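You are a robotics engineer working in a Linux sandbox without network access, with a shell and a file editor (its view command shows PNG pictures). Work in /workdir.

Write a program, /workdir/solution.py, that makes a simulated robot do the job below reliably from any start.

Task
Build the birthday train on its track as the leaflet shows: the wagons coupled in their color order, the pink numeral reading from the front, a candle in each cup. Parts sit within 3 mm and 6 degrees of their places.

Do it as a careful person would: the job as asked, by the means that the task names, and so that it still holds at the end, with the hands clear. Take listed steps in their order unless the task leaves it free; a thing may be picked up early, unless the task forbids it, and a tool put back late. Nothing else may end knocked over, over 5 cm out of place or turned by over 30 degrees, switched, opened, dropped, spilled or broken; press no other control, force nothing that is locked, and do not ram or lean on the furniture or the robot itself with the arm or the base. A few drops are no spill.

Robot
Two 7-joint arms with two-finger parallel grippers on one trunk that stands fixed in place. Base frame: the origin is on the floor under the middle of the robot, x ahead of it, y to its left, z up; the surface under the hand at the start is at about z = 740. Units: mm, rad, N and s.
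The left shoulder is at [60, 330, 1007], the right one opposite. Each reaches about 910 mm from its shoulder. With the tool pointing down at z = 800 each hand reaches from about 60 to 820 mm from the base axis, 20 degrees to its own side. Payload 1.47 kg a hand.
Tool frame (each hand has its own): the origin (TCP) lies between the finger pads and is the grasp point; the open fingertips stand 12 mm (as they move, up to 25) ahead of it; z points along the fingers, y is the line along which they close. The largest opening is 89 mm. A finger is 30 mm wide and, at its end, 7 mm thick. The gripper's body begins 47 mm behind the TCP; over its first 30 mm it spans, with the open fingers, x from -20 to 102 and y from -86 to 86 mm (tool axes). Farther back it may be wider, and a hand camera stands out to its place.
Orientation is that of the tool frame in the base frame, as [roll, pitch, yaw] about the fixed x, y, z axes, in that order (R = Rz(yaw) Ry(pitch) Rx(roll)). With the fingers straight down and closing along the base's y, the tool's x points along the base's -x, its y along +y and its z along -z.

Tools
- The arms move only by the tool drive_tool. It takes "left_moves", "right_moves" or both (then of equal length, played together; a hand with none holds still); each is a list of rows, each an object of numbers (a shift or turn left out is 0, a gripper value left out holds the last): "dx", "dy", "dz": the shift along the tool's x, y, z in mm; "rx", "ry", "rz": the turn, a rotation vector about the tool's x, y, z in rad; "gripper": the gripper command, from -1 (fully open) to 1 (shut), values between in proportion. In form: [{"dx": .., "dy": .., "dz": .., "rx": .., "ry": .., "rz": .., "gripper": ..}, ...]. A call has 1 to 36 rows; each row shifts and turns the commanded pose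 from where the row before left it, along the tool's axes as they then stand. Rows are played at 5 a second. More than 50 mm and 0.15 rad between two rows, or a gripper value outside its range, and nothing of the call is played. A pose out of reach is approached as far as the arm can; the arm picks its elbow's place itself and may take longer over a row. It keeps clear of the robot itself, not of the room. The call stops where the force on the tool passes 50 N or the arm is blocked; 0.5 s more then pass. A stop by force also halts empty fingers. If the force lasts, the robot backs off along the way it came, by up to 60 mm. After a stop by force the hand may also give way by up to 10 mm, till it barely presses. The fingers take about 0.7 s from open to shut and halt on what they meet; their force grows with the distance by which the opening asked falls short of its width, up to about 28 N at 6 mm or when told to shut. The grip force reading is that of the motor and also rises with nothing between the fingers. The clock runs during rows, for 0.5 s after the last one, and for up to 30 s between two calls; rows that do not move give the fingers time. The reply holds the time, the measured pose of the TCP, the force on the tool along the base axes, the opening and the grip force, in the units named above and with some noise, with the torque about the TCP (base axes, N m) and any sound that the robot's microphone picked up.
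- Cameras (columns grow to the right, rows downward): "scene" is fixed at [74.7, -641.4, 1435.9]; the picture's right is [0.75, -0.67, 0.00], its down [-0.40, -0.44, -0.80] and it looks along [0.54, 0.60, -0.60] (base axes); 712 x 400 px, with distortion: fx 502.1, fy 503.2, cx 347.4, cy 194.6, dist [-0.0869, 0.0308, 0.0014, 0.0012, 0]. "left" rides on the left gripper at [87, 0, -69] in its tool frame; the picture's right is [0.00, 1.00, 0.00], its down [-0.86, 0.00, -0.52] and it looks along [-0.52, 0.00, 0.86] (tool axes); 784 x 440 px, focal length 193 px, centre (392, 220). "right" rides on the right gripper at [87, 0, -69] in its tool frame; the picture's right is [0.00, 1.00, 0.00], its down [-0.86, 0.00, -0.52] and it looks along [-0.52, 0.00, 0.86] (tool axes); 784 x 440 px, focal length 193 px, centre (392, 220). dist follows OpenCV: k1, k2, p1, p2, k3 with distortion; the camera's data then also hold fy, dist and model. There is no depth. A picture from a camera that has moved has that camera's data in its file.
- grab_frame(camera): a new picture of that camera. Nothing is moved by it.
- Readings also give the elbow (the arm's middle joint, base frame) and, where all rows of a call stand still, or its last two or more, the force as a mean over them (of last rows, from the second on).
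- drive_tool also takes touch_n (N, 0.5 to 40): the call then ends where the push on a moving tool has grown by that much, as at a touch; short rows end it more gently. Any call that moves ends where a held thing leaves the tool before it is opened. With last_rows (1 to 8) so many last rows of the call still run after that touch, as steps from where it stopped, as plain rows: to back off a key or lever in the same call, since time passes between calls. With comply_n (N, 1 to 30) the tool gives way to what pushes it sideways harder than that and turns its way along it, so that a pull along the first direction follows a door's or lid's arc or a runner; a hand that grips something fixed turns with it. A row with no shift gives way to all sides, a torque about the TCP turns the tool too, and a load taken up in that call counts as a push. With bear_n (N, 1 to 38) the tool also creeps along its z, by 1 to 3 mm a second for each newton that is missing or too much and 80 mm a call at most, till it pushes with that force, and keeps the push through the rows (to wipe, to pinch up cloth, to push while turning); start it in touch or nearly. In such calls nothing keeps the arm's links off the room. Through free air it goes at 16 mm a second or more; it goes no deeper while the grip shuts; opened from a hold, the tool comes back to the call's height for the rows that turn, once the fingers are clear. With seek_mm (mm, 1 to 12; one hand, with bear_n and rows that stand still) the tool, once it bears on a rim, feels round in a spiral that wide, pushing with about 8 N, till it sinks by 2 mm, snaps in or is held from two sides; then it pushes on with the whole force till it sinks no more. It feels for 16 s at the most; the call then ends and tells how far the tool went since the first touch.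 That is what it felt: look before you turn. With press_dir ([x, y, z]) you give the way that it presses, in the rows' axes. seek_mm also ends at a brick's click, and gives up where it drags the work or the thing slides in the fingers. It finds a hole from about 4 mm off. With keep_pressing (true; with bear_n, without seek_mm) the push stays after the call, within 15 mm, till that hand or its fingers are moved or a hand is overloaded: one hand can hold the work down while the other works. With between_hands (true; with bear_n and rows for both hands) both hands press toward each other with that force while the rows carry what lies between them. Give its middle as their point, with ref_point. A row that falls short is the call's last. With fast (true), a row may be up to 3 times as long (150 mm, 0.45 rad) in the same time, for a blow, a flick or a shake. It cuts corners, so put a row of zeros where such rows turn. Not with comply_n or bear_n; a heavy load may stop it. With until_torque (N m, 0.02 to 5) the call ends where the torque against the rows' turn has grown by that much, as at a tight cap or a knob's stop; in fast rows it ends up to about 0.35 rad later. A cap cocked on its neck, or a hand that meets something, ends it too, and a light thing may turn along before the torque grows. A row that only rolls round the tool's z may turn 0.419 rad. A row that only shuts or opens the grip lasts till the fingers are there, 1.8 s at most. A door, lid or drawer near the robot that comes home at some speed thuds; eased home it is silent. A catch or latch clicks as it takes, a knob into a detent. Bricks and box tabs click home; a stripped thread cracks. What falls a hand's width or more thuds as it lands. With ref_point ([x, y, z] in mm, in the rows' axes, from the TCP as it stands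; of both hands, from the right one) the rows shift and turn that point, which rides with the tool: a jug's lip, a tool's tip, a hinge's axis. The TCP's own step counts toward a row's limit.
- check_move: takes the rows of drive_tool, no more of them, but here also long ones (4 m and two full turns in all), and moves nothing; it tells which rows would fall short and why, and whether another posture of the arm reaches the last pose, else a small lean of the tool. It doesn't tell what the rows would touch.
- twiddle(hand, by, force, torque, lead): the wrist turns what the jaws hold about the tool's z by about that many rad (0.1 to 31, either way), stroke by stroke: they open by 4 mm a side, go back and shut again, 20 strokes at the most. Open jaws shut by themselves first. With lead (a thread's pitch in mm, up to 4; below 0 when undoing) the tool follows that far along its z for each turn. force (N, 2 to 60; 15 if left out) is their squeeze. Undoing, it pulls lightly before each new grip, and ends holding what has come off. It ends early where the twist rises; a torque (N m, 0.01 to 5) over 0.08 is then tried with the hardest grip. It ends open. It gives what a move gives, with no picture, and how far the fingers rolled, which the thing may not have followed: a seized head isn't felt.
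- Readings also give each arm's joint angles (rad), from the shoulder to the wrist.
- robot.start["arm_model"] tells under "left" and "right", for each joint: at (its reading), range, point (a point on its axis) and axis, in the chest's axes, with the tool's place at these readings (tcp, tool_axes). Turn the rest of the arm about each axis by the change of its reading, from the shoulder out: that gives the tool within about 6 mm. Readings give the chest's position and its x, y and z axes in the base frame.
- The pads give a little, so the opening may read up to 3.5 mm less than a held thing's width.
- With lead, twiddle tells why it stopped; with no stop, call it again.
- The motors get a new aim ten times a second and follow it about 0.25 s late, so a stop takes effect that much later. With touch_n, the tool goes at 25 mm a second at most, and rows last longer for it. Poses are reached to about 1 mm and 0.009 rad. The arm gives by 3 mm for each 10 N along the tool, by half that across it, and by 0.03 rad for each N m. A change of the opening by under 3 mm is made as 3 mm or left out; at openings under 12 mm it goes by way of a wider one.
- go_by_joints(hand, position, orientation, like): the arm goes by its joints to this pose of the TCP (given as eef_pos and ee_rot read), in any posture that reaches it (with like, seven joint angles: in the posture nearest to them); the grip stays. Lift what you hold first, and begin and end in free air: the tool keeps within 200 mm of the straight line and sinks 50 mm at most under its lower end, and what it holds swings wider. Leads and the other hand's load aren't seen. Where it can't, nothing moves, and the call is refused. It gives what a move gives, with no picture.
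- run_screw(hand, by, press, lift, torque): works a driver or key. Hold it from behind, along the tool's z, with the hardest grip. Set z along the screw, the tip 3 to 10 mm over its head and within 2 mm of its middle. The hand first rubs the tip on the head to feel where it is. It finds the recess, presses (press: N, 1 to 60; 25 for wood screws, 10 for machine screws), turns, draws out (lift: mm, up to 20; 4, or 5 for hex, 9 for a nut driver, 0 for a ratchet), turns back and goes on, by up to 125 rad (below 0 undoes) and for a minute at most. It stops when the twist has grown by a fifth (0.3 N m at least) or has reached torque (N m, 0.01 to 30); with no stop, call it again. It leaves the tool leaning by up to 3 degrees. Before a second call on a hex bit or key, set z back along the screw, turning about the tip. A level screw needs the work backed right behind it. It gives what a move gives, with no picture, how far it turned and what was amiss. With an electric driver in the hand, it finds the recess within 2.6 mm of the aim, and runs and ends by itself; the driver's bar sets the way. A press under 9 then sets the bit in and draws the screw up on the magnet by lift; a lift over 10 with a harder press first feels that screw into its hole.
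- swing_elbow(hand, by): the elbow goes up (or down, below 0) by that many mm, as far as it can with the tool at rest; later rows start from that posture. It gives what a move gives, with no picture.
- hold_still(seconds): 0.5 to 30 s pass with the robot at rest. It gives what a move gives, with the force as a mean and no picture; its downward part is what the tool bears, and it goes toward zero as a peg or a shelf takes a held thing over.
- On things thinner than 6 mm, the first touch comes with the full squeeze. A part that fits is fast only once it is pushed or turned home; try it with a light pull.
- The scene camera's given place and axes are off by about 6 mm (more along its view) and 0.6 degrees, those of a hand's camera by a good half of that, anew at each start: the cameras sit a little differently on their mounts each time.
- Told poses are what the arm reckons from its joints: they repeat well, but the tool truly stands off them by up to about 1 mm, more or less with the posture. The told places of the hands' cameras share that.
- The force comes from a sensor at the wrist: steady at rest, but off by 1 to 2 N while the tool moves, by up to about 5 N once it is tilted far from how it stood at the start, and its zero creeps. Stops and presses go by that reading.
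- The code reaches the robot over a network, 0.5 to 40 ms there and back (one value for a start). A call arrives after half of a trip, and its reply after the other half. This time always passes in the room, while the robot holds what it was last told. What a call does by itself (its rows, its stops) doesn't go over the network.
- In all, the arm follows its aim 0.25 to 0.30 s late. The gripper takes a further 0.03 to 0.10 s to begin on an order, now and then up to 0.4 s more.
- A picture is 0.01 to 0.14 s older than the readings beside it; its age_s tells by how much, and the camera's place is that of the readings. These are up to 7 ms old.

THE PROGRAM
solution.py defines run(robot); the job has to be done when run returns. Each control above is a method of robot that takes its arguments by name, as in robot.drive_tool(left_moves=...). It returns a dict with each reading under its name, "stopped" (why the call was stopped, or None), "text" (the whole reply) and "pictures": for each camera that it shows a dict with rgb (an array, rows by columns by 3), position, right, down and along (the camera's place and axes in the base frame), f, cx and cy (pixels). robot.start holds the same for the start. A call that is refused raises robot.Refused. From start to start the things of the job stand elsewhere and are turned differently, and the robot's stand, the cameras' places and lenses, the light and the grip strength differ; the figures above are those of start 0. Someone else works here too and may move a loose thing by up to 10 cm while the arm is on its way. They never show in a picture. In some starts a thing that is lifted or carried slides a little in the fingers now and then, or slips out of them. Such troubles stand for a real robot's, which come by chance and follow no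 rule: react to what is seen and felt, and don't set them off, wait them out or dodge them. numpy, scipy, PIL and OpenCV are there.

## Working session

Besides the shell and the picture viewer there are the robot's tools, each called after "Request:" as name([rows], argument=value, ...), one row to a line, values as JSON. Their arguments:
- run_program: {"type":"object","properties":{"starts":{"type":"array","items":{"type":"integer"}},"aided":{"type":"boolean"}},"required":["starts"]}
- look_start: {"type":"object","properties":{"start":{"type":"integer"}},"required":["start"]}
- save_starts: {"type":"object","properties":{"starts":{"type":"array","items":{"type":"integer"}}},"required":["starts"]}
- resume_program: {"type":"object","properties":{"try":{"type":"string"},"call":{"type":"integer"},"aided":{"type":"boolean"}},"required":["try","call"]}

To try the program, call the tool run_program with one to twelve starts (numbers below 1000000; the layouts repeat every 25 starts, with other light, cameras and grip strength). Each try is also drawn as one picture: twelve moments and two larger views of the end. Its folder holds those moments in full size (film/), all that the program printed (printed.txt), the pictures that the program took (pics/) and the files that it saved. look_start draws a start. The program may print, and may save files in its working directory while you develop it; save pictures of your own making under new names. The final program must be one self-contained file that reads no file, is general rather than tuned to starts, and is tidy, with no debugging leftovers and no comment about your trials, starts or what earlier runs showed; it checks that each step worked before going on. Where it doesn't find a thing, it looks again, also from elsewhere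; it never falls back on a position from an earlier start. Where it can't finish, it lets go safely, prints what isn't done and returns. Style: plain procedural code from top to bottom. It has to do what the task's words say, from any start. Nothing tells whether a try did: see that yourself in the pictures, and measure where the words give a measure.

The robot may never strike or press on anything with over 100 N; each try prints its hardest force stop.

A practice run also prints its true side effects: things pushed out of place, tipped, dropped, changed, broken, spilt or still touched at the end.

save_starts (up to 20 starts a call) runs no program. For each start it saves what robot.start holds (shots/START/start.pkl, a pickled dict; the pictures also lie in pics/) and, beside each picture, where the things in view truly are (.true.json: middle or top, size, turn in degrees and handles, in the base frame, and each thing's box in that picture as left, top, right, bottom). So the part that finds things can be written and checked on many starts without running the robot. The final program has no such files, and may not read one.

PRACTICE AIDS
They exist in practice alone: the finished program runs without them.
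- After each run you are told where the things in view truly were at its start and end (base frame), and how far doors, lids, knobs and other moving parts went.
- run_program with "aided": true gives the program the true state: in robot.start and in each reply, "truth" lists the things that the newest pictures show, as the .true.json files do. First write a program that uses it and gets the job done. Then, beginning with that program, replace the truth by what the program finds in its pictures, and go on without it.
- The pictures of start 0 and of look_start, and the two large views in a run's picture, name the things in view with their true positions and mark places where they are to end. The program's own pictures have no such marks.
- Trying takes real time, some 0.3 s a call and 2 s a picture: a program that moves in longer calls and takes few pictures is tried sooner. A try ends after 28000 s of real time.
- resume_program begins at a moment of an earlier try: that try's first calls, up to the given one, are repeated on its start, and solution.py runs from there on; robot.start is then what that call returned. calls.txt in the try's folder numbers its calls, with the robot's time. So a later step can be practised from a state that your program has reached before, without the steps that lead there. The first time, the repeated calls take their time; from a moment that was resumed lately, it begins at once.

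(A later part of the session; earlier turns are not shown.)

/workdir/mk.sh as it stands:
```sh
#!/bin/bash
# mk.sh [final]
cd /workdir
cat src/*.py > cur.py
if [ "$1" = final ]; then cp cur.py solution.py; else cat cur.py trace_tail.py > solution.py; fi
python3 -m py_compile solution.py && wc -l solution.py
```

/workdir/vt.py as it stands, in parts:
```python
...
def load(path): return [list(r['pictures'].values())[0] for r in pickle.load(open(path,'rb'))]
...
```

```bash
cd /workdir; OMP_NUM_THREADS=1 python3 endstat.py 028 | head -8; grep -H -E "strays|true_up" runs/028_*/trace.txt | sed 's/runs.028_//; s/.trace.txt//' | cut -c1-150
```

```text
028_start1005 yaw -178.5/-178 15 worst birthday candle 3 [-1.  -1.7]
028_start1008 yaw -89.2/-89 15 worst candle cup 3 [-1.   1.5]
028_start1014 yaw -89.7/-90 15 worst blue wagon 0 [2.2 0.7]
028_start1017 yaw -81.4/-81 15 worst blue wagon 0 [2.  1.2]
028_start1021 yaw -91.6/-92 15 worst birthday candle 2 [ 0.1 -1.4]
028_start1023 yaw -92.7/-93 15 worst birthday candle 1 [-1.8 -1.6]
028_start107 yaw -96.7/-97 15 worst number four 0 [-1.2 -1. ]
028_start110 yaw -89.2/-89 15 worst birthday candle 0 [1.  0.6]
start1005:  523.5   strays blue [[-1.0, -0.8, -0.7, -1.1, -1.2], [-0.0, -0.4, -1.0, 0.4, -0.0]] [0.0s]
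start1005:  523.5   strays orange [[-0.5, -0.3, -0.5, -0.8, -1.1], [-0.5, -0.5, -1.4, -0.7, -1.4]] [0.0s]
start1008:  516.3   strays blue [[0.2, 0.4, 0.5, 0.5, 1.0], [-0.0, 0.2, 0.4, 0.3, 0.5]] [0.0s]
start1008:  516.3   strays orange [[0.4, -0.3, -0.4, 0.6, 0.7], [0.4, 0.5, 0.8, 0.3, 0.8]] [0.0s]
start1014:  525.3   strays blue [[-1.2, -2.0, -2.4, -2.0, -1.9], [0.6, 0.9, 0.9, 0.4, 0.3]] [0.0s]
start1014:  525.3 true_up 
start1014:  525.3   strays orange [[-1.0, -1.3, -1.8, -1.4, -2.2], [0.1, 0.0, 0.5, 0.1, 0.2]] [0.0s]
start1014:  596.8   strays blue [[0.9, 0.1, -0.3, -0.0, 0.0], [0.6, 0.9, 0.8, 0.4, 0.2]] [0.0s]
start1014:  596.8   strays orange [[0.3, -0.1, -0.6, -0.2, -0.8], [0.5, 0.5, 1.0, 0.6, 0.7]] [0.0s]
start1017:  630.4   strays blue [[0.9, 0.6, 0.6, 0.7, 0.4], [0.9, 1.0, 0.5, 0.6, 0.6]] [0.0s]
start1017:  630.4   strays orange [[0.8, 0.6, 0.2, 0.8, 0.6], [0.1, 0.2, 0.3, 0.1, -0.1]] [0.0s]
start1021:  529.9   strays blue [[-2.0, -2.4, -2.1, -2.6, -2.7], [0.1, -0.3, 0.2, 0.1, 0.2]] [0.0s]
start1021:  529.9 true_up 
start1021:  529.9   strays orange [[-1.8, -1.8, -1.8, -2.2, -2.1], [-0.1, -0.9, -0.3, -0.6, -0.7]] [0.0s]
start1021:  600.5   strays blue [[0.8, 0.4, 0.6, 0.1, 0.0], [-0.1, -0.2, 0.2, -0.4, -0.3]] [0.0s]
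start1021:  600.5   strays orange [[0.5, 0.4, 0.5, -0.0, 0.3], [-0.2, -0.3, 0.1, -1.2, -1.0]] [0.0s]
start1023:  489.4   strays blue [[0.1, 0.3, 0.1, -0.6, -0.7], [0.3, 0.2, 0.5, -0.2, -0.6]] [0.0s]
start1023:  489.4   strays orange [[-0.2, -0.3, -1.0, -0.5, -0.7], [0.8, 0.7, 1.0, 0.6, 0.4]] [0.0s]
start107:  637.9   strays blue [[-0.9, -1.0, -1.0, -1.6, -1.5], [0.7, 0.6, 0.5, 0.4, 0.2]] [0.0s]
start107:  637.9   strays orange [[-0.8, -0.9, -1.5, -1.2, -1.9], [-0.0, -0.4, -0.3, -0.6, -0.4]] [0.0s]
start110:  519.4   strays blue [[-0.6, -0.3, 0.2, -0.8, -0.5], [0.7, 0.8, 1.0, 0.3, 0.4]] [0.0s]
start110:  519.4   strays orange [[-0.8, -0.6, -0.3, -1.1, -1.4], [0.4, -0.1, 0.0, 0.2, 0.5]] [0.0s]
```

```bash
cd /workdir && ./mk.sh final && python3 lint.py && cp solution.py final_v2.py && grep -c "development tracing" solution.py; sed -n '/^def check_train/,/^def choose_part/p;/^def finish/,/^def new_world/p' solution.py
```

```text
1777 solution.py
unused top-level run
1420 # Where to try when it doesn't go in: along and across the camera's line of sight.
1659 print(f"{step['name']}: it may have left its place")
1720 print(f"{step['name']}: {setback}")
1772 print('The train is built.')
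1774 print('Giving up:', trouble)
1775 print('Not done:', ', '.join([step['name'] for step in open_steps(world)] + ['the last check']))
0
def check_train(world):
    """Looks along the whole train, and reopens the steps whose parts aren't in their places.

    Lengthwise, the track is taken to stand midway between what the views of its two ends tell.
    """
    track, sightings = things_of(world, 'track')[0], []
    for x, kinds in ((50, ('boiler', 'cab', 'stack', 'purple', 'numeral')), (267, ('blue', 'orange', 'cup', 'candle'))):
        views = look_around(world, carry(track['pose'], (x, 0, 40)))
        if not refresh(world, track, views):
            take_stock(world, SURVEYS[0])
            views = look_around(world, carry(track['pose'], (x, 0, 40)))
        for step in world['steps']:
            thing = part_of(world, step)
            if thing and step['kind'] in kinds and not sits_right(world, thing, views):
                print(f"{step['name']}: it may have left its place")
                doubt(world, thing)
        sightings.append(track['pose'])
    track['pose'] = track['pose'] @ frame(np.clip((inverse(sightings[1]) @ sightings[0])[0, 3] / 2, -1, 1))
    world['train_in_doubt'] = False


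def choose_part(world, step):
def finish(world):
    """Looks the train over and mends what is amiss, until all is in place."""
    wagons = [things_of(world, kind)[0] for kind in WAGONS[1:]]
    for limit in (2.0, 2.3, 2.6, 2.9):
        check_train(world)
        if open_steps(world):
            build(world)
        elif all(length(strays(world, wagon)).max() < limit for wagon in wagons):
            return
        elif not attempt(true_up, world, wagons[-1]):
            recover(world)
    raise Impasse('the train does not pass the last check')


def new_world(robot):
```

Request:
run_program(starts=[2001,2003,2004,2006,2007,2009,2010,2011,2012,2013,2015,2016])

```text
start 2001: the program ran to its end; ended at 528 s after 321 calls; force stops 0; side effects: none; picture: runs/029_start2001/film.png
truly, at the start (base frame, mm): train track middle [504.0, -24.0, 768.0], turned -95.0 degrees; engine boiler middle [637.0, 501.0, 767.0], turned 90.0 degrees; smoke stack middle [412.0, 180.0, 755.0], turned 172.0 degrees; engine cab middle [609.0, 383.0, 763.0], turned 104.0 degrees; purple wagon middle [628.0, 188.0, 755.0], turned 71.0 degrees; blue wagon middle [714.0, 330.0, 755.0], turned -96.0 degrees; orange wagon middle [747.0, 161.0, 755.0], turned -88.0 degrees; number four middle [541.0, -374.0, 772.0], turned 15.0 degrees; candle cup middle [636.0, -124.0, 750.0], turned 106.0 degrees; birthday candle middle [751.0, -74.0, 781.0], turned -101.0 degrees; candle cup middle [591.0, -239.0, 750.0], turned 86.0 degrees; birthday candle middle [742.0, -123.0, 781.0], turned -101.0 degrees; candle cup middle [641.0, -254.0, 750.0], turned 113.0 degrees; birthday candle middle [732.0, -172.0, 781.0], turned -101.0 degrees; candle cup middle [706.0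, -287.0, 750.0], turned -53.0 degrees; birthday candle middle [723.0, -221.0, 781.0], turned -101.0 degrees
truly, at the end (base frame, mm): train track middle [504.0, -24.0, 768.0], turned -95.0 degrees; engine boiler middle [520.0, 161.0, 801.0], turned -95.0 degrees; smoke stack middle [521.0, 173.0, 832.0], turned 39.0 degrees; engine cab middle [515.0, 107.0, 805.0], turned 85.0 degrees; purple wagon middle [509.0, 26.0, 767.0], turned -95.0 degrees; blue wagon middle [501.0, -75.0, 767.0], turned -95.0 degrees; orange wagon middle [492.0, -177.0, 767.0], turned -95.0 degrees; number four middle [509.0, 25.0, 806.0], turned -95.0 degrees; candle cup middle [503.0, -54.0, 784.0], turned -11.0 degrees; birthday candle middle [490.0, -200.0, 814.0], turned -35.0 degrees; candle cup middle [499.0, -97.0, 784.0], turned -100.0 degrees; birthday candle middle [503.0, -55.0, 814.0], turned -49.0 degrees; candle cup middle [494.0, -156.0, 784.0], turned -43.0 degrees; birthday candle middle [499.0, -97.0, 814.0], turned -80.0 degrees; candle cup middle [490.0, -200.0, 784.0], turned -28.0 degrees; birthday candle middle [494.0, -156.0, 814.0], turned -95.0 degrees
The train is built.

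start 2003: the program ran to its end; ended at 1979 s after 1021 calls; force stops 0; side effects: none; picture: runs/029_start2003/film.png
truly, at the start (base frame, mm): train track middle [535.0, 0.0, 768.0], turned -90.0 degrees; engine boiler middle [421.0, -14.0, 767.0], turned -159.0 degrees; smoke stack middle [702.0, 394.0, 755.0], turned -114.0 degrees; engine cab middle [592.0, 479.0, 763.0], turned 26.0 degrees; purple wagon middle [639.0, 109.0, 755.0], turned -72.0 degrees; blue wagon middle [610.0, 360.0, 755.0], turned -66.0 degrees; orange wagon middle [744.0, 113.0, 755.0], turned -100.0 degrees; number four middle [377.0, -260.0, 772.0], turned -25.0 degrees; candle cup middle [651.0, -51.0, 750.0], turned -68.0 degrees; birthday candle middle [751.0, -129.0, 781.0], turned -100.0 degrees; candle cup middle [669.0, -193.0, 750.0], turned 69.0 degrees; birthday candle middle [742.0, -178.0, 781.0], turned -100.0 degrees; candle cup middle [644.0, -309.0, 750.0], turned -88.0 degrees; birthday candle middle [733.0, -228.0, 781.0], turned -100.0 degrees; candle cup middle [601.0, -305.0, 750.0], turned 166.0 degrees; birthday candle middle [724.0, -277.0, 781.0], turned -100.0 degrees
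truly, at the end (base frame, mm): 
boiler: it is no longer there
orange wagon: it may have left its place
blue wagon: it may have left its place
blue wagon: the fingers have no room round it
blue wagon: the fingers have no room round it
blue wagon: the fingers have no room round it
cup 1: it does not go in
cup 2: it is no longer there
purple wagon: it may have left its place
blue wagon: it may have left its place
orange wagon: it may have left its place
purple wagon: the fingers closed on something else
purple wagon: it slipped out of the fingers
purple wagon: it is no longer there
purple wagon: the arm fell short
Giving up: too many setbacks with the purple wagon
Not done: purple wagon, blue wagon, orange wagon, numeral, cup 1, cup 2, cup 3, cup 4, candle 1, candle 2, candle 3, candle 4, the last check

start 2004: the program ran to its end; ended at 547 s after 333 calls; force stops 0; side effects: none; picture: runs/029_start2004/film.png
truly, at the start (base frame, mm): train track middle [524.0, 103.0, 768.0], turned -99.0 degrees; engine boiler middle [662.0, 487.0, 767.0], turned 5.0 degrees; smoke stack middle [469.0, 392.0, 755.0], turned 39.0 degrees; engine cab middle [624.0, 388.0, 763.0], turned -32.0 degrees; purple wagon middle [647.0, 145.0, 755.0], turned -94.0 degrees; blue wagon middle [705.0, 327.0, 755.0], turned -98.0 degrees; orange wagon middle [736.0, 179.0, 755.0], turned -90.0 degrees; number four middle [684.0, -231.0, 772.0], turned -90.0 degrees; candle cup middle [752.0, -111.0, 750.0], turned -55.0 degrees; birthday candle middle [743.0, -204.0, 781.0], turned -95.0 degrees; candle cup middle [651.0, -142.0, 750.0], turned -109.0 degrees; birthday candle middle [739.0, -254.0, 781.0], turned -95.0 degrees; candle cup middle [516.0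, -285.0, 750.0], turned -76.0 degrees; birthday candle middle [735.0, -304.0, 781.0], turned -95.0 degrees; candle cup middle [495.0, -354.0, 750.0], turned -67.0 degrees; birthday candle middle [731.0, -354.0, 781.0], turned -95.0 degrees
truly, at the end (base frame, mm): train track middle [524.0, 103.0, 768.0], turned -99.0 degrees; engine boiler middle [553.0, 287.0, 801.0], turned -99.0 degrees; smoke stack middle [555.0, 300.0, 832.0], turned 12.0 degrees; engine cab middle [545.0, 233.0, 805.0], turned 171.0 degrees; purple wagon middle [532.0, 153.0, 767.0], turned -99.0 degrees; blue wagon middle [516.0, 52.0, 767.0], turned -99.0 degrees; orange wagon middle [501.0, -48.0, 767.0], turned -99.0 degrees; number four middle [532.0, 152.0, 806.0], turned -99.0 degrees; candle cup middle [512.0, 30.0, 784.0], turned -78.0 degrees; birthday candle middle [519.0, 74.0, 814.0], turned 52.0 degrees; candle cup middle [519.0, 73.0, 784.0], turned 31.0 degrees; birthday candle middle [512.0, 30.0, 814.0], turned 125.0 degrees; candle cup middle [504.0, -27.0, 784.0], turned -128.0 degrees; birthday candle middle [504.0, -27.0, 814.0], turned -68.0 degrees; candle cup middle [497.0, -71.0, 784.0], turned 134.0 degrees; birthday candle middle [497.0, -71.0, 814.0], turned 140.0 degrees
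blue wagon: it is no longer there
The train is built.

start 2006: the program ran to its end; ended at 890 s after 511 calls; force stops 0; side effects: none; picture: runs/029_start2006/film.png
truly, at the start (base frame, mm): train track middle [540.0, 2.0, 768.0], turned -91.0 degrees; engine boiler middle [512.0, 300.0, 767.0], turned -116.0 degrees; smoke stack middle [336.0, 222.0, 755.0], turned -44.0 degrees; engine cab middle [633.0, 21.0, 763.0], turned 43.0 degrees; purple wagon middle [655.0, 158.0, 755.0], turned -99.0 degrees; blue wagon middle [788.0, 347.0, 755.0], turned 47.0 degrees; orange wagon middle [741.0, 167.0, 755.0], turned -95.0 degrees; number four middle [376.0, -129.0, 772.0], turned 173.0 degrees; candle cup middle [662.0, -85.0, 750.0], turned -127.0 degrees; birthday candle middle [717.0, -203.0, 781.0], turned -86.0 degrees; candle cup middle [664.0, -228.0, 750.0], turned 54.0 degrees; birthday candle middle [721.0, -252.0, 781.0], turned -86.0 degrees; candle cup middle [550.0, -322.0, 750.0], turned -111.0 degrees; birthday candle middle [724.0, -302.0, 781.0], turned -86.0 degrees; candle cup middle [561.0, -402.0, 750.0], turned -52.0 degrees; birthday candle middle [728.0, -352.0, 781.0], turned -86.0 degrees
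truly, at the end (base frame, mm): train track middle [560.0, 3.0, 768.0], turned -88.0 degrees; engine boiler middle [552.0, 188.0, 801.0], turned -88.0 degrees; smoke stack middle [551.0, 201.0, 832.0], turned -118.0 degrees; engine cab middle [554.0, 135.0, 805.0], turned 2.0 degrees; purple wagon middle [558.0, 54.0, 767.0], turned -86.0 degrees; blue wagon middle [562.0, -47.0, 767.0], turned -89.0 degrees; orange wagon middle [566.0, -150.0, 767.0], turned -86.0 degrees; number four middle [558.0, 54.0, 806.0], turned -86.0 degrees; candle cup middle [561.0, -26.0, 784.0], turned 9.0 degrees; birthday candle middle [561.0, -26.0, 814.0], turned -103.0 degrees; candle cup middle [562.0, -70.0, 784.0], turned -52.0 degrees; birthday candle middle [562.0, -69.0, 814.0], turned 107.0 degrees; candle cup middle [565.0, -128.0, 784.0], turned 176.0 degrees; birthday candle middle [564.0, -128.0, 814.0], turned -56.0 degrees; candle cup middle [567.0, -172.0, 784.0], turned -109.0 degrees; birthday candle middle [567.0, -172.0, 814.0], turned 109.0 degrees
orange wagon: it slipped out of the fingers
numeral: its place is not as expected
numeral: it was moved
numeral: it was moved
numeral: it was moved
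The train is built.

start 2007: the program ran to its end; ended at 503 s after 319 calls; force stops 0; side effects: none; picture: runs/029_start2007/film.png
truly, at the start (base frame, mm): train track middle [488.0, -34.0, 768.0], turned -97.0 degrees; engine boiler middle [585.0, 240.0, 767.0], turned 179.0 degrees; smoke stack middle [761.0, 261.0, 755.0], turned 91.0 degrees; engine cab middle [700.0, 321.0, 763.0], turned 77.0 degrees; purple wagon middle [633.0, 96.0, 755.0], turned -105.0 degrees; blue wagon middle [734.0, 421.0, 755.0], turned 18.0 degrees; orange wagon middle [752.0, 143.0, 755.0], turned -95.0 degrees; number four middle [618.0, -386.0, 772.0], turned 83.0 degrees; candle cup middle [583.0, -126.0, 750.0], turned -98.0 degrees; birthday candle middle [704.0, -130.0, 781.0], turned -99.0 degrees; candle cup middle [602.0, -252.0, 750.0], turned -102.0 degrees; birthday candle middle [696.0, -179.0, 781.0], turned -99.0 degrees; candle cup middle [560.0, -332.0, 750.0], turned -64.0 degrees; birthday candle middle [689.0, -229.0, 781.0], turned -99.0 degrees; candle cup middle [720.0, -357.0, 750.0], turned 119.0 degrees; birthday candle middle [681.0, -278.0, 781.0], turned -99.0 degrees
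truly, at the end (base frame, mm): train track middle [488.0, -34.0, 768.0], turned -97.0 degrees; engine boiler middle [509.0, 151.0, 801.0], turned -97.0 degrees; smoke stack middle [511.0, 164.0, 832.0], turned 131.0 degrees; engine cab middle [503.0, 98.0, 805.0], turned -96.0 degrees; purple wagon middle [493.0, 17.0, 767.0], turned -97.0 degrees; blue wagon middle [481.0, -85.0, 767.0], turned -97.0 degrees; orange wagon middle [470.0, -185.0, 767.0], turned -97.0 degrees; number four middle [493.0, 16.0, 806.0], turned -98.0 degrees; candle cup middle [484.0, -64.0, 784.0], turned -134.0 degrees; birthday candle middle [484.0, -64.0, 814.0], turned -80.0 degrees; candle cup middle [479.0, -107.0, 784.0], turned 106.0 degrees; birthday candle middle [479.0, -107.0, 814.0], turned 53.0 degrees; candle cup middle [473.0, -164.0, 784.0], turned 139.0 degrees; birthday candle middle [473.0, -164.0, 814.0], turned -142.0 degrees; candle cup middle [467.0, -208.0, 784.0], turned 15.0 degrees; birthday candle middle [466.0, -208.0, 814.0], turned 128.0 degrees
The train is built.

start 2009: the program ran to its end; ended at 512 s after 309 calls; force stops 0; side effects: none; picture: runs/029_start2009/film.png
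truly, at the start (base frame, mm): train track middle [539.0, -4.0, 768.0], turned -94.0 degrees; engine boiler middle [429.0, 178.0, 767.0], turned -113.0 degrees; smoke stack middle [411.0, 360.0, 755.0], turned -22.0 degrees; engine cab middle [791.0, 306.0, 763.0], turned -178.0 degrees; purple wagon middle [658.0, 200.0, 755.0], turned -89.0 degrees; blue wagon middle [670.0, 326.0, 755.0], turned -161.0 degrees; orange wagon middle [736.0, 171.0, 755.0], turned -97.0 degrees; number four middle [875.0, -350.0, 772.0], turned -64.0 degrees; candle cup middle [628.0, -60.0, 750.0], turned -117.0 degrees; birthday candle middle [748.0, -119.0, 781.0], turned -107.0 degrees; candle cup middle [630.0, -213.0, 750.0], turned 104.0 degrees; birthday candle middle [733.0, -167.0, 781.0], turned -107.0 degrees; candle cup middle [618.0, -272.0, 750.0], turned -30.0 degrees; birthday candle middle [719.0, -215.0, 781.0], turned -107.0 degrees; candle cup middle [633.0, -394.0, 750.0], turned 1.0 degrees; birthday candle middle [704.0, -263.0, 781.0], turned -107.0 degrees
truly, at the end (base frame, mm): train track middle [539.0, -4.0, 768.0], turned -94.0 degrees; engine boiler middle [551.0, 182.0, 801.0], turned -94.0 degrees; smoke stack middle [552.0, 195.0, 832.0], turned 169.0 degrees; engine cab middle [548.0, 128.0, 805.0], turned -94.0 degrees; purple wagon middle [542.0, 46.0, 767.0], turned -94.0 degrees; blue wagon middle [536.0, -55.0, 767.0], turned -93.0 degrees; orange wagon middle [529.0, -157.0, 767.0], turned -94.0 degrees; number four middle [541.0, 46.0, 806.0], turned -94.0 degrees; candle cup middle [537.0, -34.0, 784.0], turned 20.0 degrees; birthday candle middle [537.0, -34.0, 814.0], turned -63.0 degrees; candle cup middle [534.0, -77.0, 784.0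], turned -49.0 degrees; birthday candle middle [534.0, -77.0, 814.0], turned -78.0 degrees; candle cup middle [530.0, -135.0, 784.0], turned -71.0 degrees; birthday candle middle [531.0, -136.0, 814.0], turned 86.0 degrees; candle cup middle [527.0, -179.0, 784.0], turned -160.0 degrees; birthday candle middle [527.0, -179.0, 814.0], turned 56.0 degrees
The train is built.

start 2010: the program ran to its end; ended at 594 s after 356 calls; force stops 0; side effects: none; picture: runs/029_start2010/film.png
truly, at the start (base frame, mm): train track middle [507.0, 33.0, 768.0], turned -89.0 degrees; engine boiler middle [669.0, 74.0, 767.0], turned 132.0 degrees; smoke stack middle [336.0, 225.0, 755.0], turned 114.0 degrees; engine cab middle [441.0, 424.0, 763.0], turned -147.0 degrees; purple wagon middle [639.0, 237.0, 755.0], turned -138.0 degrees; blue wagon middle [683.0, 389.0, 755.0], turned 98.0 degrees; orange wagon middle [743.0, 196.0, 755.0], turned 89.0 degrees; number four middle [375.0, -57.0, 772.0], turned 11.0 degrees; candle cup middle [717.0, -86.0, 750.0], turned -102.0 degrees; birthday candle middle [770.0, -169.0, 781.0], turned -115.0 degrees; candle cup middle [661.0, -101.0, 750.0], turned -63.0 degrees; birthday candle middle [749.0, -214.0, 781.0], turned -115.0 degrees; candle cup middle [630.0, -208.0, 750.0], turned 24.0 degrees; birthday candle middle [728.0, -260.0, 781.0], turned -115.0 degrees; candle cup middle [564.0, -269.0, 750.0], turned -29.0 degrees; birthday candle middle [707.0, -305.0, 781.0], turned -115.0 degrees
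truly, at the end (base frame, mm): train track middle [507.0, 33.0, 768.0], turned -89.0 degrees; engine boiler middle [505.0, 218.0, 801.0], turned -89.0 degrees; smoke stack middle [505.0, 231.0, 832.0], turned -157.0 degrees; engine cab middle [505.0, 165.0, 805.0], turned 90.0 degrees; purple wagon middle [506.0, 84.0, 767.0], turned -89.0 degrees; blue wagon middle [507.0, -19.0, 767.0], turned -89.0 degrees; orange wagon middle [509.0, -121.0, 767.0], turned -89.0 degrees; number four middle [506.0, 83.0, 806.0], turned -90.0 degrees; candle cup middle [509.0, -143.0, 784.0], turned 68.0 degrees; birthday candle middle [507.0, 1.0, 814.0], turned -44.0 degrees; candle cup middle [507.0, 1.0, 784.0], turned 133.0 degrees; birthday candle middle [508.0, -41.0, 814.0], turned 16.0 degrees; candle cup middle [508.0, -42.0, 784.0], turned -67.0 degrees; birthday candle middle [509.0, -99.0, 814.0], turned 151.0 degrees; candle cup middle [509.0, -100.0, 784.0], turned -65.0 degrees; birthday candle middle [509.0, -143.0, 814.0], turned 76.0 degrees
smoke stack: it slipped out of the fingers
orange wagon: it slipped out of the fingers
The train is built.

start 2011: the program ran to its end; ended at 535 s after 339 calls; force stops 0; side effects: none; picture: runs/029_start2011/film.png
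truly, at the start (base frame, mm): train track middle [525.0, 69.0, 768.0], turned -90.0 degrees; engine boiler middle [366.0, 183.0, 767.0], turned 71.0 degrees; smoke stack middle [502.0, 432.0, 755.0], turned -58.0 degrees; engine cab middle [729.0, 274.0, 763.0], turned 162.0 degrees; purple wagon middle [650.0, 222.0, 755.0], turned -81.0 degrees; blue wagon middle [662.0, 346.0, 755.0], turned 1.0 degrees; orange wagon middle [744.0, 159.0, 755.0], turned -84.0 degrees; number four middle [861.0, -297.0, 772.0], turned 95.0 degrees; candle cup middle [622.0, -42.0, 750.0], turned -63.0 degrees; birthday candle middle [730.0, -35.0, 781.0], turned -85.0 degrees; candle cup middle [671.0, -158.0, 750.0], turned -99.0 degrees; birthday candle middle [734.0, -85.0, 781.0], turned -85.0 degrees; candle cup middle [688.0, -264.0, 750.0], turned 21.0 degrees; birthday candle middle [738.0, -135.0, 781.0], turned -85.0 degrees; candle cup middle [530.0, -231.0, 750.0], turned -100.0 degrees; birthday candle middle [742.0, -185.0, 781.0], turned -85.0 degrees
truly, at the end (base frame, mm): train track middle [525.0, 69.0, 768.0], turned -90.0 degrees; engine boiler middle [525.0, 256.0, 801.0], turned -90.0 degrees; smoke stack middle [525.0, 269.0, 832.0], turned -88.0 degrees; engine cab middle [525.0, 202.0, 805.0], turned 0.0 degrees; purple wagon middle [525.0, 120.0, 767.0], turned -90.0 degrees; blue wagon middle [526.0, 18.0, 767.0], turned -90.0 degrees; orange wagon middle [526.0, -83.0, 767.0], turned -90.0 degrees; number four middle [526.0, 120.0, 806.0], turned -90.0 degrees; candle cup middle [526.0, 39.0, 784.0], turned 175.0 degrees; birthday candle middle [526.0, 40.0, 814.0], turned -179.0 degrees; candle cup middle [526.0, -4.0, 784.0], turned 35.0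 degrees; birthday candle middle [526.0, -5.0, 814.0], turned 15.0 degrees; candle cup middle [526.0, -106.0, 784.0], turned -23.0 degrees; birthday candle middle [526.0, -63.0, 814.0], turned 29.0 degrees; candle cup middle [526.0, -62.0, 784.0], turned 80.0 degrees; birthday candle middle [526.0, -106.0, 814.0], turned 15.0 degrees
The train is built.

start 2012: the program ran to its end; ended at 559 s after 344 calls; force stops 0; side effects: none; picture: runs/029_start2012/film.png
truly, at the start (base frame, mm): train track middle [585.0, 50.0, 768.0], turned -90.0 degrees; engine boiler middle [393.0, 305.0, 767.0], turned -137.0 degrees; smoke stack middle [664.0, 459.0, 755.0], turned 157.0 degrees; engine cab middle [465.0, 107.0, 763.0], turned 72.0 degrees; purple wagon middle [692.0, 206.0, 755.0], turned -66.0 degrees; blue wagon middle [777.0, 393.0, 755.0], turned -67.0 degrees; orange wagon middle [800.0, 183.0, 755.0], turned -100.0 degrees; number four middle [765.0, -82.0, 772.0], turned -176.0 degrees; candle cup middle [710.0, -41.0, 750.0], turned -76.0 degrees; birthday candle middle [755.0, -194.0, 781.0], turned -97.0 degrees; candle cup middle [705.0, -113.0, 750.0], turned -112.0 degrees; birthday candle middle [749.0, -244.0, 781.0], turned -97.0 degrees; candle cup middle [565.0, -296.0, 750.0], turned -69.0 degrees; birthday candle middle [743.0, -293.0, 781.0], turned -97.0 degrees; candle cup middle [661.0, -307.0, 750.0], turned -57.0 degrees; birthday candle middle [737.0, -343.0, 781.0], turned -97.0 degrees
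truly, at the end (base frame, mm): train track middle [585.0, 50.0, 768.0], turned -90.0 degrees; engine boiler middle [585.0, 237.0, 801.0], turned -90.0 degrees; smoke stack middle [585.0, 250.0, 832.0], turned -22.0 degrees; engine cab middle [585.0, 182.0, 805.0], turned 91.0 degrees; purple wagon middle [585.0, 100.0, 767.0], turned -90.0 degrees; blue wagon middle [585.0, -1.0, 767.0], turned -89.0 degrees; orange wagon middle [586.0, -103.0, 767.0], turned -90.0 degrees; number four middle [584.0, 100.0, 806.0], turned -90.0 degrees; candle cup middle [585.0, 20.0, 784.0], turned 151.0 degrees; birthday candle middle [585.0, 20.0, 814.0], turned 15.0 degrees; candle cup middle [585.0, -24.0, 784.0], turned 113.0 degrees; birthday candle middle [586.0, -25.0, 814.0], turned 30.0 degrees; candle cup middle [586.0, -82.0, 784.0], turned 82.0 degrees; birthday candle middle [586.0, -82.0, 814.0], turned -165.0 degrees; candle cup middle [586.0, -126.0, 784.0], turned -59.0 degrees; birthday candle middle [586.0, -126.0, 814.0], turned -179.0 degrees
purple wagon: it was moved
The train is built.

start 2013: the program ran to its end; ended at 515 s after 328 calls; force stops 0; side effects: none; picture: runs/029_start2013/film.png
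truly, at the start (base frame, mm): train track middle [535.0, 0.0, 768.0], turned -90.0 degrees; engine boiler middle [506.0, 298.0, 767.0], turned -178.0 degrees; smoke stack middle [665.0, 351.0, 755.0], turned 151.0 degrees; engine cab middle [431.0, 36.0, 763.0], turned -85.0 degrees; purple wagon middle [702.0, 178.0, 755.0], turned -92.0 degrees; blue wagon middle [807.0, 306.0, 755.0], turned -94.0 degrees; orange wagon middle [713.0, 40.0, 755.0], turned -127.0 degrees; number four middle [632.0, -66.0, 772.0], turned -167.0 degrees; candle cup middle [747.0, -77.0, 750.0], turned -63.0 degrees; birthday candle middle [715.0, -205.0, 781.0], turned -79.0 degrees; candle cup middle [650.0, -230.0, 750.0], turned -107.0 degrees; birthday candle middle [725.0, -254.0, 781.0], turned -79.0 degrees; candle cup middle [604.0, -309.0, 750.0], turned -59.0 degrees; birthday candle middle [734.0, -303.0, 781.0], turned -79.0 degrees; candle cup middle [522.0, -366.0, 750.0], turned -83.0 degrees; birthday candle middle [743.0, -352.0, 781.0], turned -79.0 degrees
truly, at the end (base frame, mm): train track middle [535.0, 0.0, 768.0], turned -90.0 degrees; engine boiler middle [534.0, 186.0, 801.0], turned -90.0 degrees; smoke stack middle [535.0, 200.0, 832.0], turned -16.0 degrees; engine cab middle [535.0, 132.0, 805.0], turned 180.0 degrees; purple wagon middle [535.0, 51.0, 767.0], turned -90.0 degrees; blue wagon middle [535.0, -50.0, 767.0], turned -90.0 degrees; orange wagon middle [535.0, -152.0, 767.0], turned -90.0 degrees; number four middle [535.0, 50.0, 806.0], turned -90.0 degrees; candle cup middle [535.0, -29.0, 784.0], turned -139.0 degrees; birthday candle middle [535.0, -29.0, 814.0], turned 166.0 degrees; candle cup middle [535.0, -72.0, 784.0],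 turned 85.0 degrees; birthday candle middle [536.0, -72.0, 814.0], turned 165.0 degrees; candle cup middle [535.0, -130.0, 784.0], turned -21.0 degrees; birthday candle middle [535.0, -130.0, 814.0], turned -120.0 degrees; candle cup middle [534.0, -174.0, 784.0], turned -148.0 degrees; birthday candle middle [534.0, -174.0, 814.0], turned -135.0 degrees
cup 4: it slipped out of the fingers
The train is built.

start 2015: the program ran to its end; ended at 553 s after 325 calls; force stops 0; side effects: none; picture: runs/029_start2015/film.png
truly, at the start (base frame, mm): train track middle [502.0, -91.0, 768.0], turned -103.0 degrees; engine boiler middle [545.0, 236.0, 767.0], turned 20.0 degrees; smoke stack middle [529.0, 343.0, 755.0], turned 4.0 degrees; engine cab middle [358.0, 199.0, 763.0], turned -28.0 degrees; purple wagon middle [654.0, 105.0, 755.0], turned -85.0 degrees; blue wagon middle [714.0, 397.0, 755.0], turned -68.0 degrees; orange wagon middle [740.0, 116.0, 755.0], turned -90.0 degrees; number four middle [639.0, -30.0, 772.0], turned -140.0 degrees; candle cup middle [625.0, -193.0, 750.0], turned -66.0 degrees; birthday candle middle [700.0, -231.0, 781.0], turned -76.0 degrees; candle cup middle [627.0, -282.0, 750.0], turned -91.0 degrees; birthday candle middle [713.0, -280.0, 781.0], turned -76.0 degrees; candle cup middle [600.0, -362.0, 750.0], turned -108.0 degrees; birthday candle middle [725.0, -328.0, 781.0], turned -76.0 degrees; candle cup middle [593.0, -443.0, 750.0], turned -28.0 degrees; birthday candle middle [738.0, -377.0, 781.0], turned -76.0 degrees
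truly, at the end (base frame, mm): train track middle [502.0, -91.0, 768.0], turned -103.0 degrees; engine boiler middle [543.0, 90.0, 801.0], turned -103.0 degrees; smoke stack middle [545.0, 102.0, 832.0], turned -175.0 degrees; engine cab middle [531.0, 38.0, 805.0], turned -103.0 degrees; purple wagon middle [513.0, -42.0, 767.0], turned -102.0 degrees; blue wagon middle [492.0, -141.0, 767.0], turned -103.0 degrees; orange wagon middle [470.0, -240.0, 767.0], turned -103.0 degrees; number four middle [513.0, -42.0, 806.0], turned -102.0 degrees; candle cup middle [497.0, -121.0, 784.0], turned 148.0 degrees; birthday candle middle [497.0, -121.0, 814.0], turned 108.0 degrees; candle cup middle [487.0, -163.0, 784.0], turned 46.0 degrees; birthday candle middle [487.0, -163.0, 814.0], turned 77.0 degrees; candle cup middle [474.0, -218.0, 784.0], turned -180.0 degrees; birthday candle middle [474.0, -218.0, 814.0], turned 92.0 degrees; candle cup middle [465.0, -261.0, 784.0], turned -123.0 degrees; birthday candle middle [465.0, -261.0, 814.0], turned 77.0 degrees
purple wagon: it is no longer there
The train is built.

start 2016: the program ran to its end; ended at 567 s after 346 calls; force stops 0; side effects: none; picture: runs/029_start2016/film.png
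truly, at the start (base frame, mm): train track middle [551.0, -82.0, 768.0], turned -92.0 degrees; engine boiler middle [330.0, 15.0, 767.0], turned 153.0 degrees; smoke stack middle [302.0, 241.0, 755.0], turned 175.0 degrees; engine cab middle [711.0, -108.0, 763.0], turned -13.0 degrees; purple wagon middle [648.0, 84.0, 755.0], turned -89.0 degrees; blue wagon middle [656.0, 273.0, 755.0], turned -85.0 degrees; orange wagon middle [738.0, 124.0, 755.0], turned -94.0 degrees; number four middle [837.0, -365.0, 772.0], turned 168.0 degrees; candle cup middle [736.0, -209.0, 750.0], turned -120.0 degrees; birthday candle middle [703.0, -278.0, 781.0], turned -84.0 degrees; candle cup middle [634.0, -317.0, 750.0], turned -133.0 degrees; birthday candle middle [709.0, -327.0, 781.0], turned -84.0 degrees; candle cup middle [579.0, -388.0, 750.0], turned -126.0 degrees; birthday candle middle [714.0, -377.0, 781.0], turned -84.0 degrees; candle cup middle [610.0, -506.0, 750.0], turned 134.0 degrees; birthday candle middle [720.0, -427.0, 781.0], turned -84.0 degrees
truly, at the end (base frame, mm): train track middle [551.0, -82.0, 768.0], turned -92.0 degrees; engine boiler middle [557.0, 104.0, 801.0], turned -91.0 degrees; smoke stack middle [557.0, 117.0, 832.0], turned 158.0 degrees; engine cab middle [554.0, 50.0, 805.0], turned -2.0 degrees; purple wagon middle [553.0, -31.0, 767.0], turned -92.0 degrees; blue wagon middle [550.0, -134.0, 767.0], turned -90.0 degrees; orange wagon middle [547.0, -236.0, 767.0], turned -93.0 degrees; number four middle [552.0, -31.0, 806.0], turned -92.0 degrees; candle cup middle [550.0, -112.0, 784.0], turned 21.0 degrees; birthday candle middle [549.0, -112.0, 814.0], turned -75.0 degrees; candle cup middle [550.0, -156.0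, 784.0], turned -103.0 degrees; birthday candle middle [550.0, -156.0, 814.0], turned 180.0 degrees; candle cup middle [548.0, -215.0, 784.0], turned 172.0 degrees; birthday candle middle [548.0, -214.0, 814.0], turned -123.0 degrees; candle cup middle [545.0, -259.0, 784.0], turned 130.0 degrees; birthday candle middle [545.0, -259.0, 814.0], turned -153.0 degrees
The train is built.
```

View /workdir/runs/029_start2003/film.png

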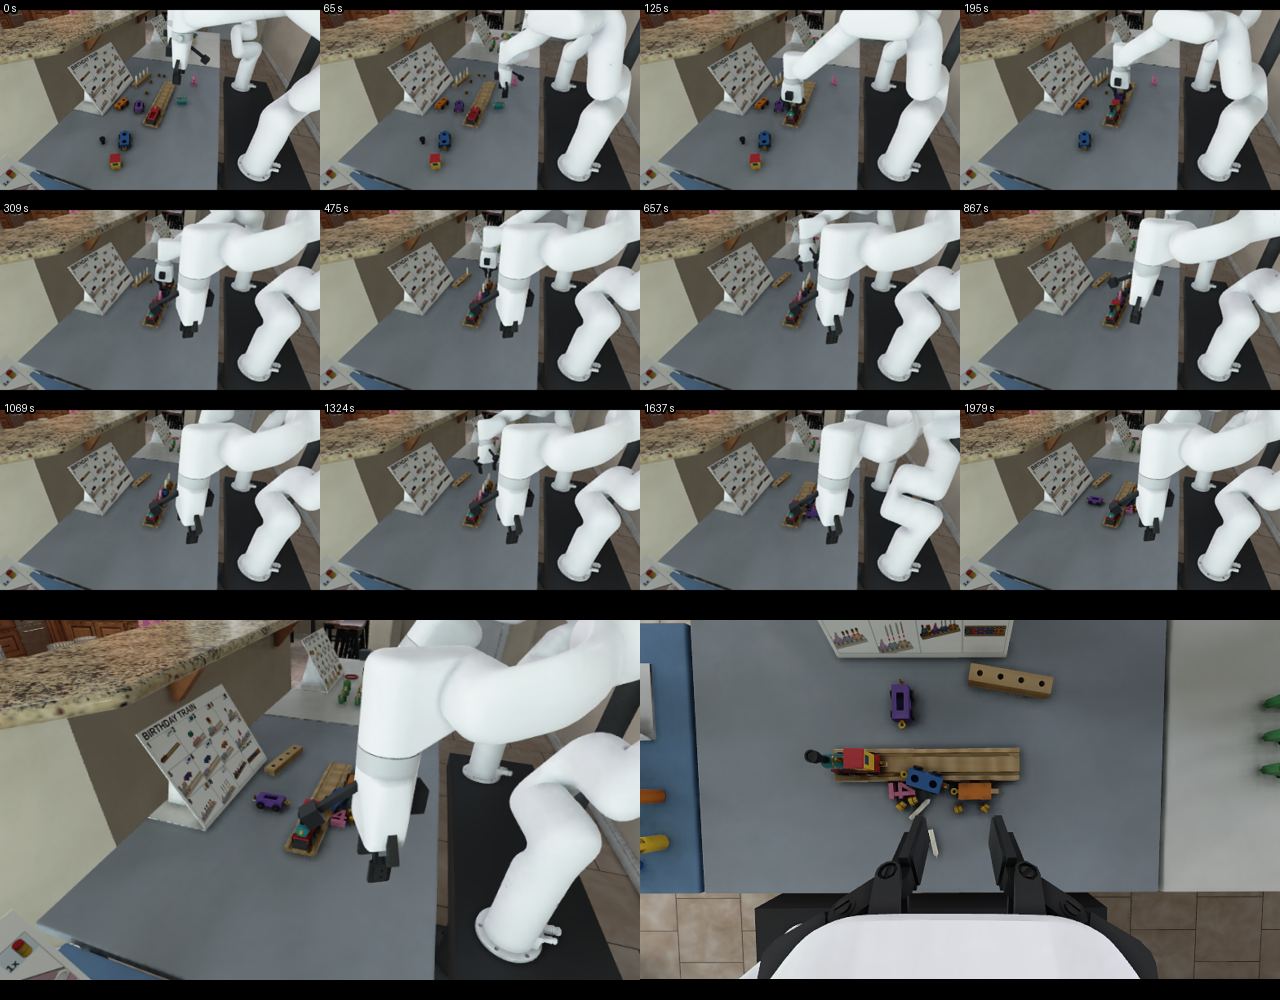

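```bash
cd /workdir/runs/029_start2003 && ls pics | wc -l && ls pics | head -8 && head -c 900 pics/$(ls pics | grep json | sed -n 20p) && echo && sed -n '1,3p;100,112p' calls.txt | cut -c1-200; cat printed.txt
```

```text
530
000_left.json
000_left.png
000_right.json
000_right.png
000_scene.json
000_scene.png
006_right.json
006_right.png
{"position": [533.8, 96.1, 931.2], "right": [-1.0, -0.0021, -0.003], "down": [-0.0034, 0.8537, 0.5208], "along": [0.0014, 0.5208, -0.8537], "f": 192.9, "cx": 392.0, "cy": 220.0, "age_s": 0.048}
1 3.9 s go_by_joints
2 7.5 s go_by_joints
3 8.2 s drive_tool
100 187.6 s drive_tool
101 189.9 s drive_tool
102 189.9 s grab_frame
103 191.8 s drive_tool
104 195.1 s drive_tool
105 195.1 s grab_frame
106 196.2 s drive_tool
107 196.2 s grab_frame
108 197.3 s drive_tool
109 200.2 s drive_tool
110 201.2 s drive_tool
111 202.7 s drive_tool
112 202.7 s grab_frame
boiler: it is no longer there
orange wagon: it may have left its place
blue wagon: it may have left its place
blue wagon: the fingers have no room round it
blue wagon: the fingers have no room round it
blue wagon: the fingers have no room round it
cup 1: it does not go in
cup 2: it is no longer there
purple wagon: it may have left its place
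blue wagon: it may have left its place
orange wagon: it may have left its place
purple wagon: the fingers closed on something else
purple wagon: it slipped out of the fingers
purple wagon: it is no longer there
purple wagon: the arm fell short
Giving up: too many setbacks with the purple wagon
Not done: purple wagon, blue wagon, orange wagon, numeral, cup 1, cup 2, cup 3, cup 4, candle 1, candle 2, candle 3, candle 4, the last check
```

```bash
cd /workdir && cat end_tail.py; awk '$2>470 && $2<760 && $4=="grab_frame" {printf "%s@%s ", $1,$2}' runs/029_start2003/calls.txt; echo; python3 - <<'E'
import json,glob
for f in sorted(glob.glob('/workdir/runs/029_start2003/pics/*.json')):
    n=int(f.split('/')[-1].split('_')[0])
    if 305<n<420: d=json.load(open(f)); print(f.split('/')[-1],[round(x) for x in d['position']],end='; ')
E
```

```text
# dev: start from a finished train
def build(world, _build=build):
    if world.setdefault('dev', 0): return _build(world)
    world['dev'] = 1
    for step in world['steps']:
        thing = next(t for t in things_of(world, step['kind']) if t['step'] is None)
        thing.update(pose=place_of(world, step), parent=base_of(world, step), step=step, lead=None)
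def begin(world):
    for hand in HANDS: settle_posture(world, hand)
    views = survey(world, SURVEYS[0])
    for kind in FIXTURES: find_fixture(world, things_of(world, kind)[0], views)
303@472.4 305@473.5 310@480.4 314@487.4 317@490.7 320@497.6 322@498.7 327@505.5 332@517.2 334@522.4 336@527.6 342@544.4 344@549.6 346@554.8 349@559.4 351@564.6 353@569.9 361@588.1 364@591.6 368@597.1 370@598.4 394@631.7 400@646.2 402@651.5 404@656.7 407@663.1 409@668.4 411@673.5 414@679.1 416@684.3 418@689.5 421@695.6 423@700.8 425@706.0 430@719.1 432@724.3 434@729.5 439@744.4 441@749.6 443@754.8 446@759.2 
307_right.json [535, 42, 959]; 309_right.json [535, 42, 949]; 314_right.json [534, 41, 973]; 318_right.json [786, -125, 939]; 321_right.json [786, -126, 894]; 324_right.json [534, -3, 960]; 327_right.json [534, -4, 950]; 332_right.json [533, -3, 974]; 336_right.json [787, -163, 927]; 339_right.json [787, -163, 881]; 342_right.json [535, -210, 946]; 344_right.json [535, -212, 935]; 350_right.json [535, -211, 960]; 354_right.json [793, -227, 925]; 357_right.json [793, -229, 880]; 360_right.json [537, -256, 944]; 362_right.json [536, -256, 933]; 368_right.json [537, -256, 959]; 373_left.json [541, 184, 988]; 375_left.json [597, 85, 988]; 378_left.json [485, 65, 988]; 384_right.json [543, -172, 987]; 386_right.json [597, -73, 985]; 388_right.json [486, -54, 984]; 392_right.json [490, -96, 985]; 394_right.json [599, -124, 986]; 396_right.json [536, -218, 986]; 405_left.json [391, -150, 832]; 408_left.json [392, -149, 786]; 412_left.json [391, -153, 814]; 414_left.json [389, -152, 802]; 
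```

Request:
save_starts(starts=[2003,2006])

```text
shots/2003: start.pkl, pics/000_scene.true.json, pics/000_right.true.json, pics/000_left.true.json
shots/2006: start.pkl, pics/000_scene.true.json, pics/000_right.true.json, pics/000_left.true.json
```

```bash
cd /workdir && ls && ls src && wc -l src/* && cat runs/029_start2003/printed.txt
```

```text
__pycache__
biasstat.py
cals.pkl
close.pkl
cur.py
dev.py
end027.txt
end_tail.py
endstat.py
execstat.py
f1.py
final_v1.py
final_v2.py
fit1.py
fit2.py
fit3.py
fit4.py
fit5.py
fit6.py
geo.py
grip_cam.pkl
grip_eef.pkl
lib0.py
lib1.py
lint.py
measure.py
mk.sh
pics
push_tail.py
replay.py
runs
seatq.py
shots
solution.py
src
start0
stats.py
strict.pkl
t87.png
t87.py
t_cal.py
t_cal2.py
t_cal3.py
t_cal4.py
t_end.py
t_end2.py
t_end3.py
t_floor.py
t_floor2.py
t_floor_025,022.pkl
t_floor_026,019.pkl
t_grip.py
t_leaf.py
t_len.py
t_low.py
t_plan.py
t_qual.py
t_refit.py
t_rest.py
t_search.py
t_seat.py
t_strict.py
t_survey.py
t_tol.py
t_tol2.py
t_tol3.py
t_unit.py
t_v.py
t_white.py
tapstat.py
trace_tail.py
tune.py
view
vt.py
wagstat.py
a_shapes.py
b_camera.py
c_fit.py
d_search.py
e_room.py
f_motion.py
g_plan.py
h_steps.py
i_find.py
j_handle.py
k_task.py
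  261 src/a_shapes.py
   85 src/b_camera.py
  161 src/c_fit.py
  151 src/d_search.py
  117 src/e_room.py
  168 src/f_motion.py
  167 src/g_plan.py
   83 src/h_steps.py
  219 src/i_find.py
  221 src/j_handle.py
  144 src/k_task.py
 1777 total
boiler: it is no longer there
orange wagon: it may have left its place
blue wagon: it may have left its place
blue wagon: the fingers have no room round it
blue wagon: the fingers have no room round it
blue wagon: the fingers have no room round it
cup 1: it does not go in
cup 2: it is no longer there
purple wagon: it may have left its place
blue wagon: it may have left its place
orange wagon: it may have left its place
purple wagon: the fingers closed on something else
purple wagon: it slipped out of the fingers
purple wagon: it is no longer there
purple wagon: the arm fell short
Giving up: too many setbacks with the purple wagon
Not done: purple wagon, blue wagon, orange wagon, numeral, cup 1, cup 2, cup 3, cup 4, candle 1, candle 2, candle 3, candle 4, the last check
```

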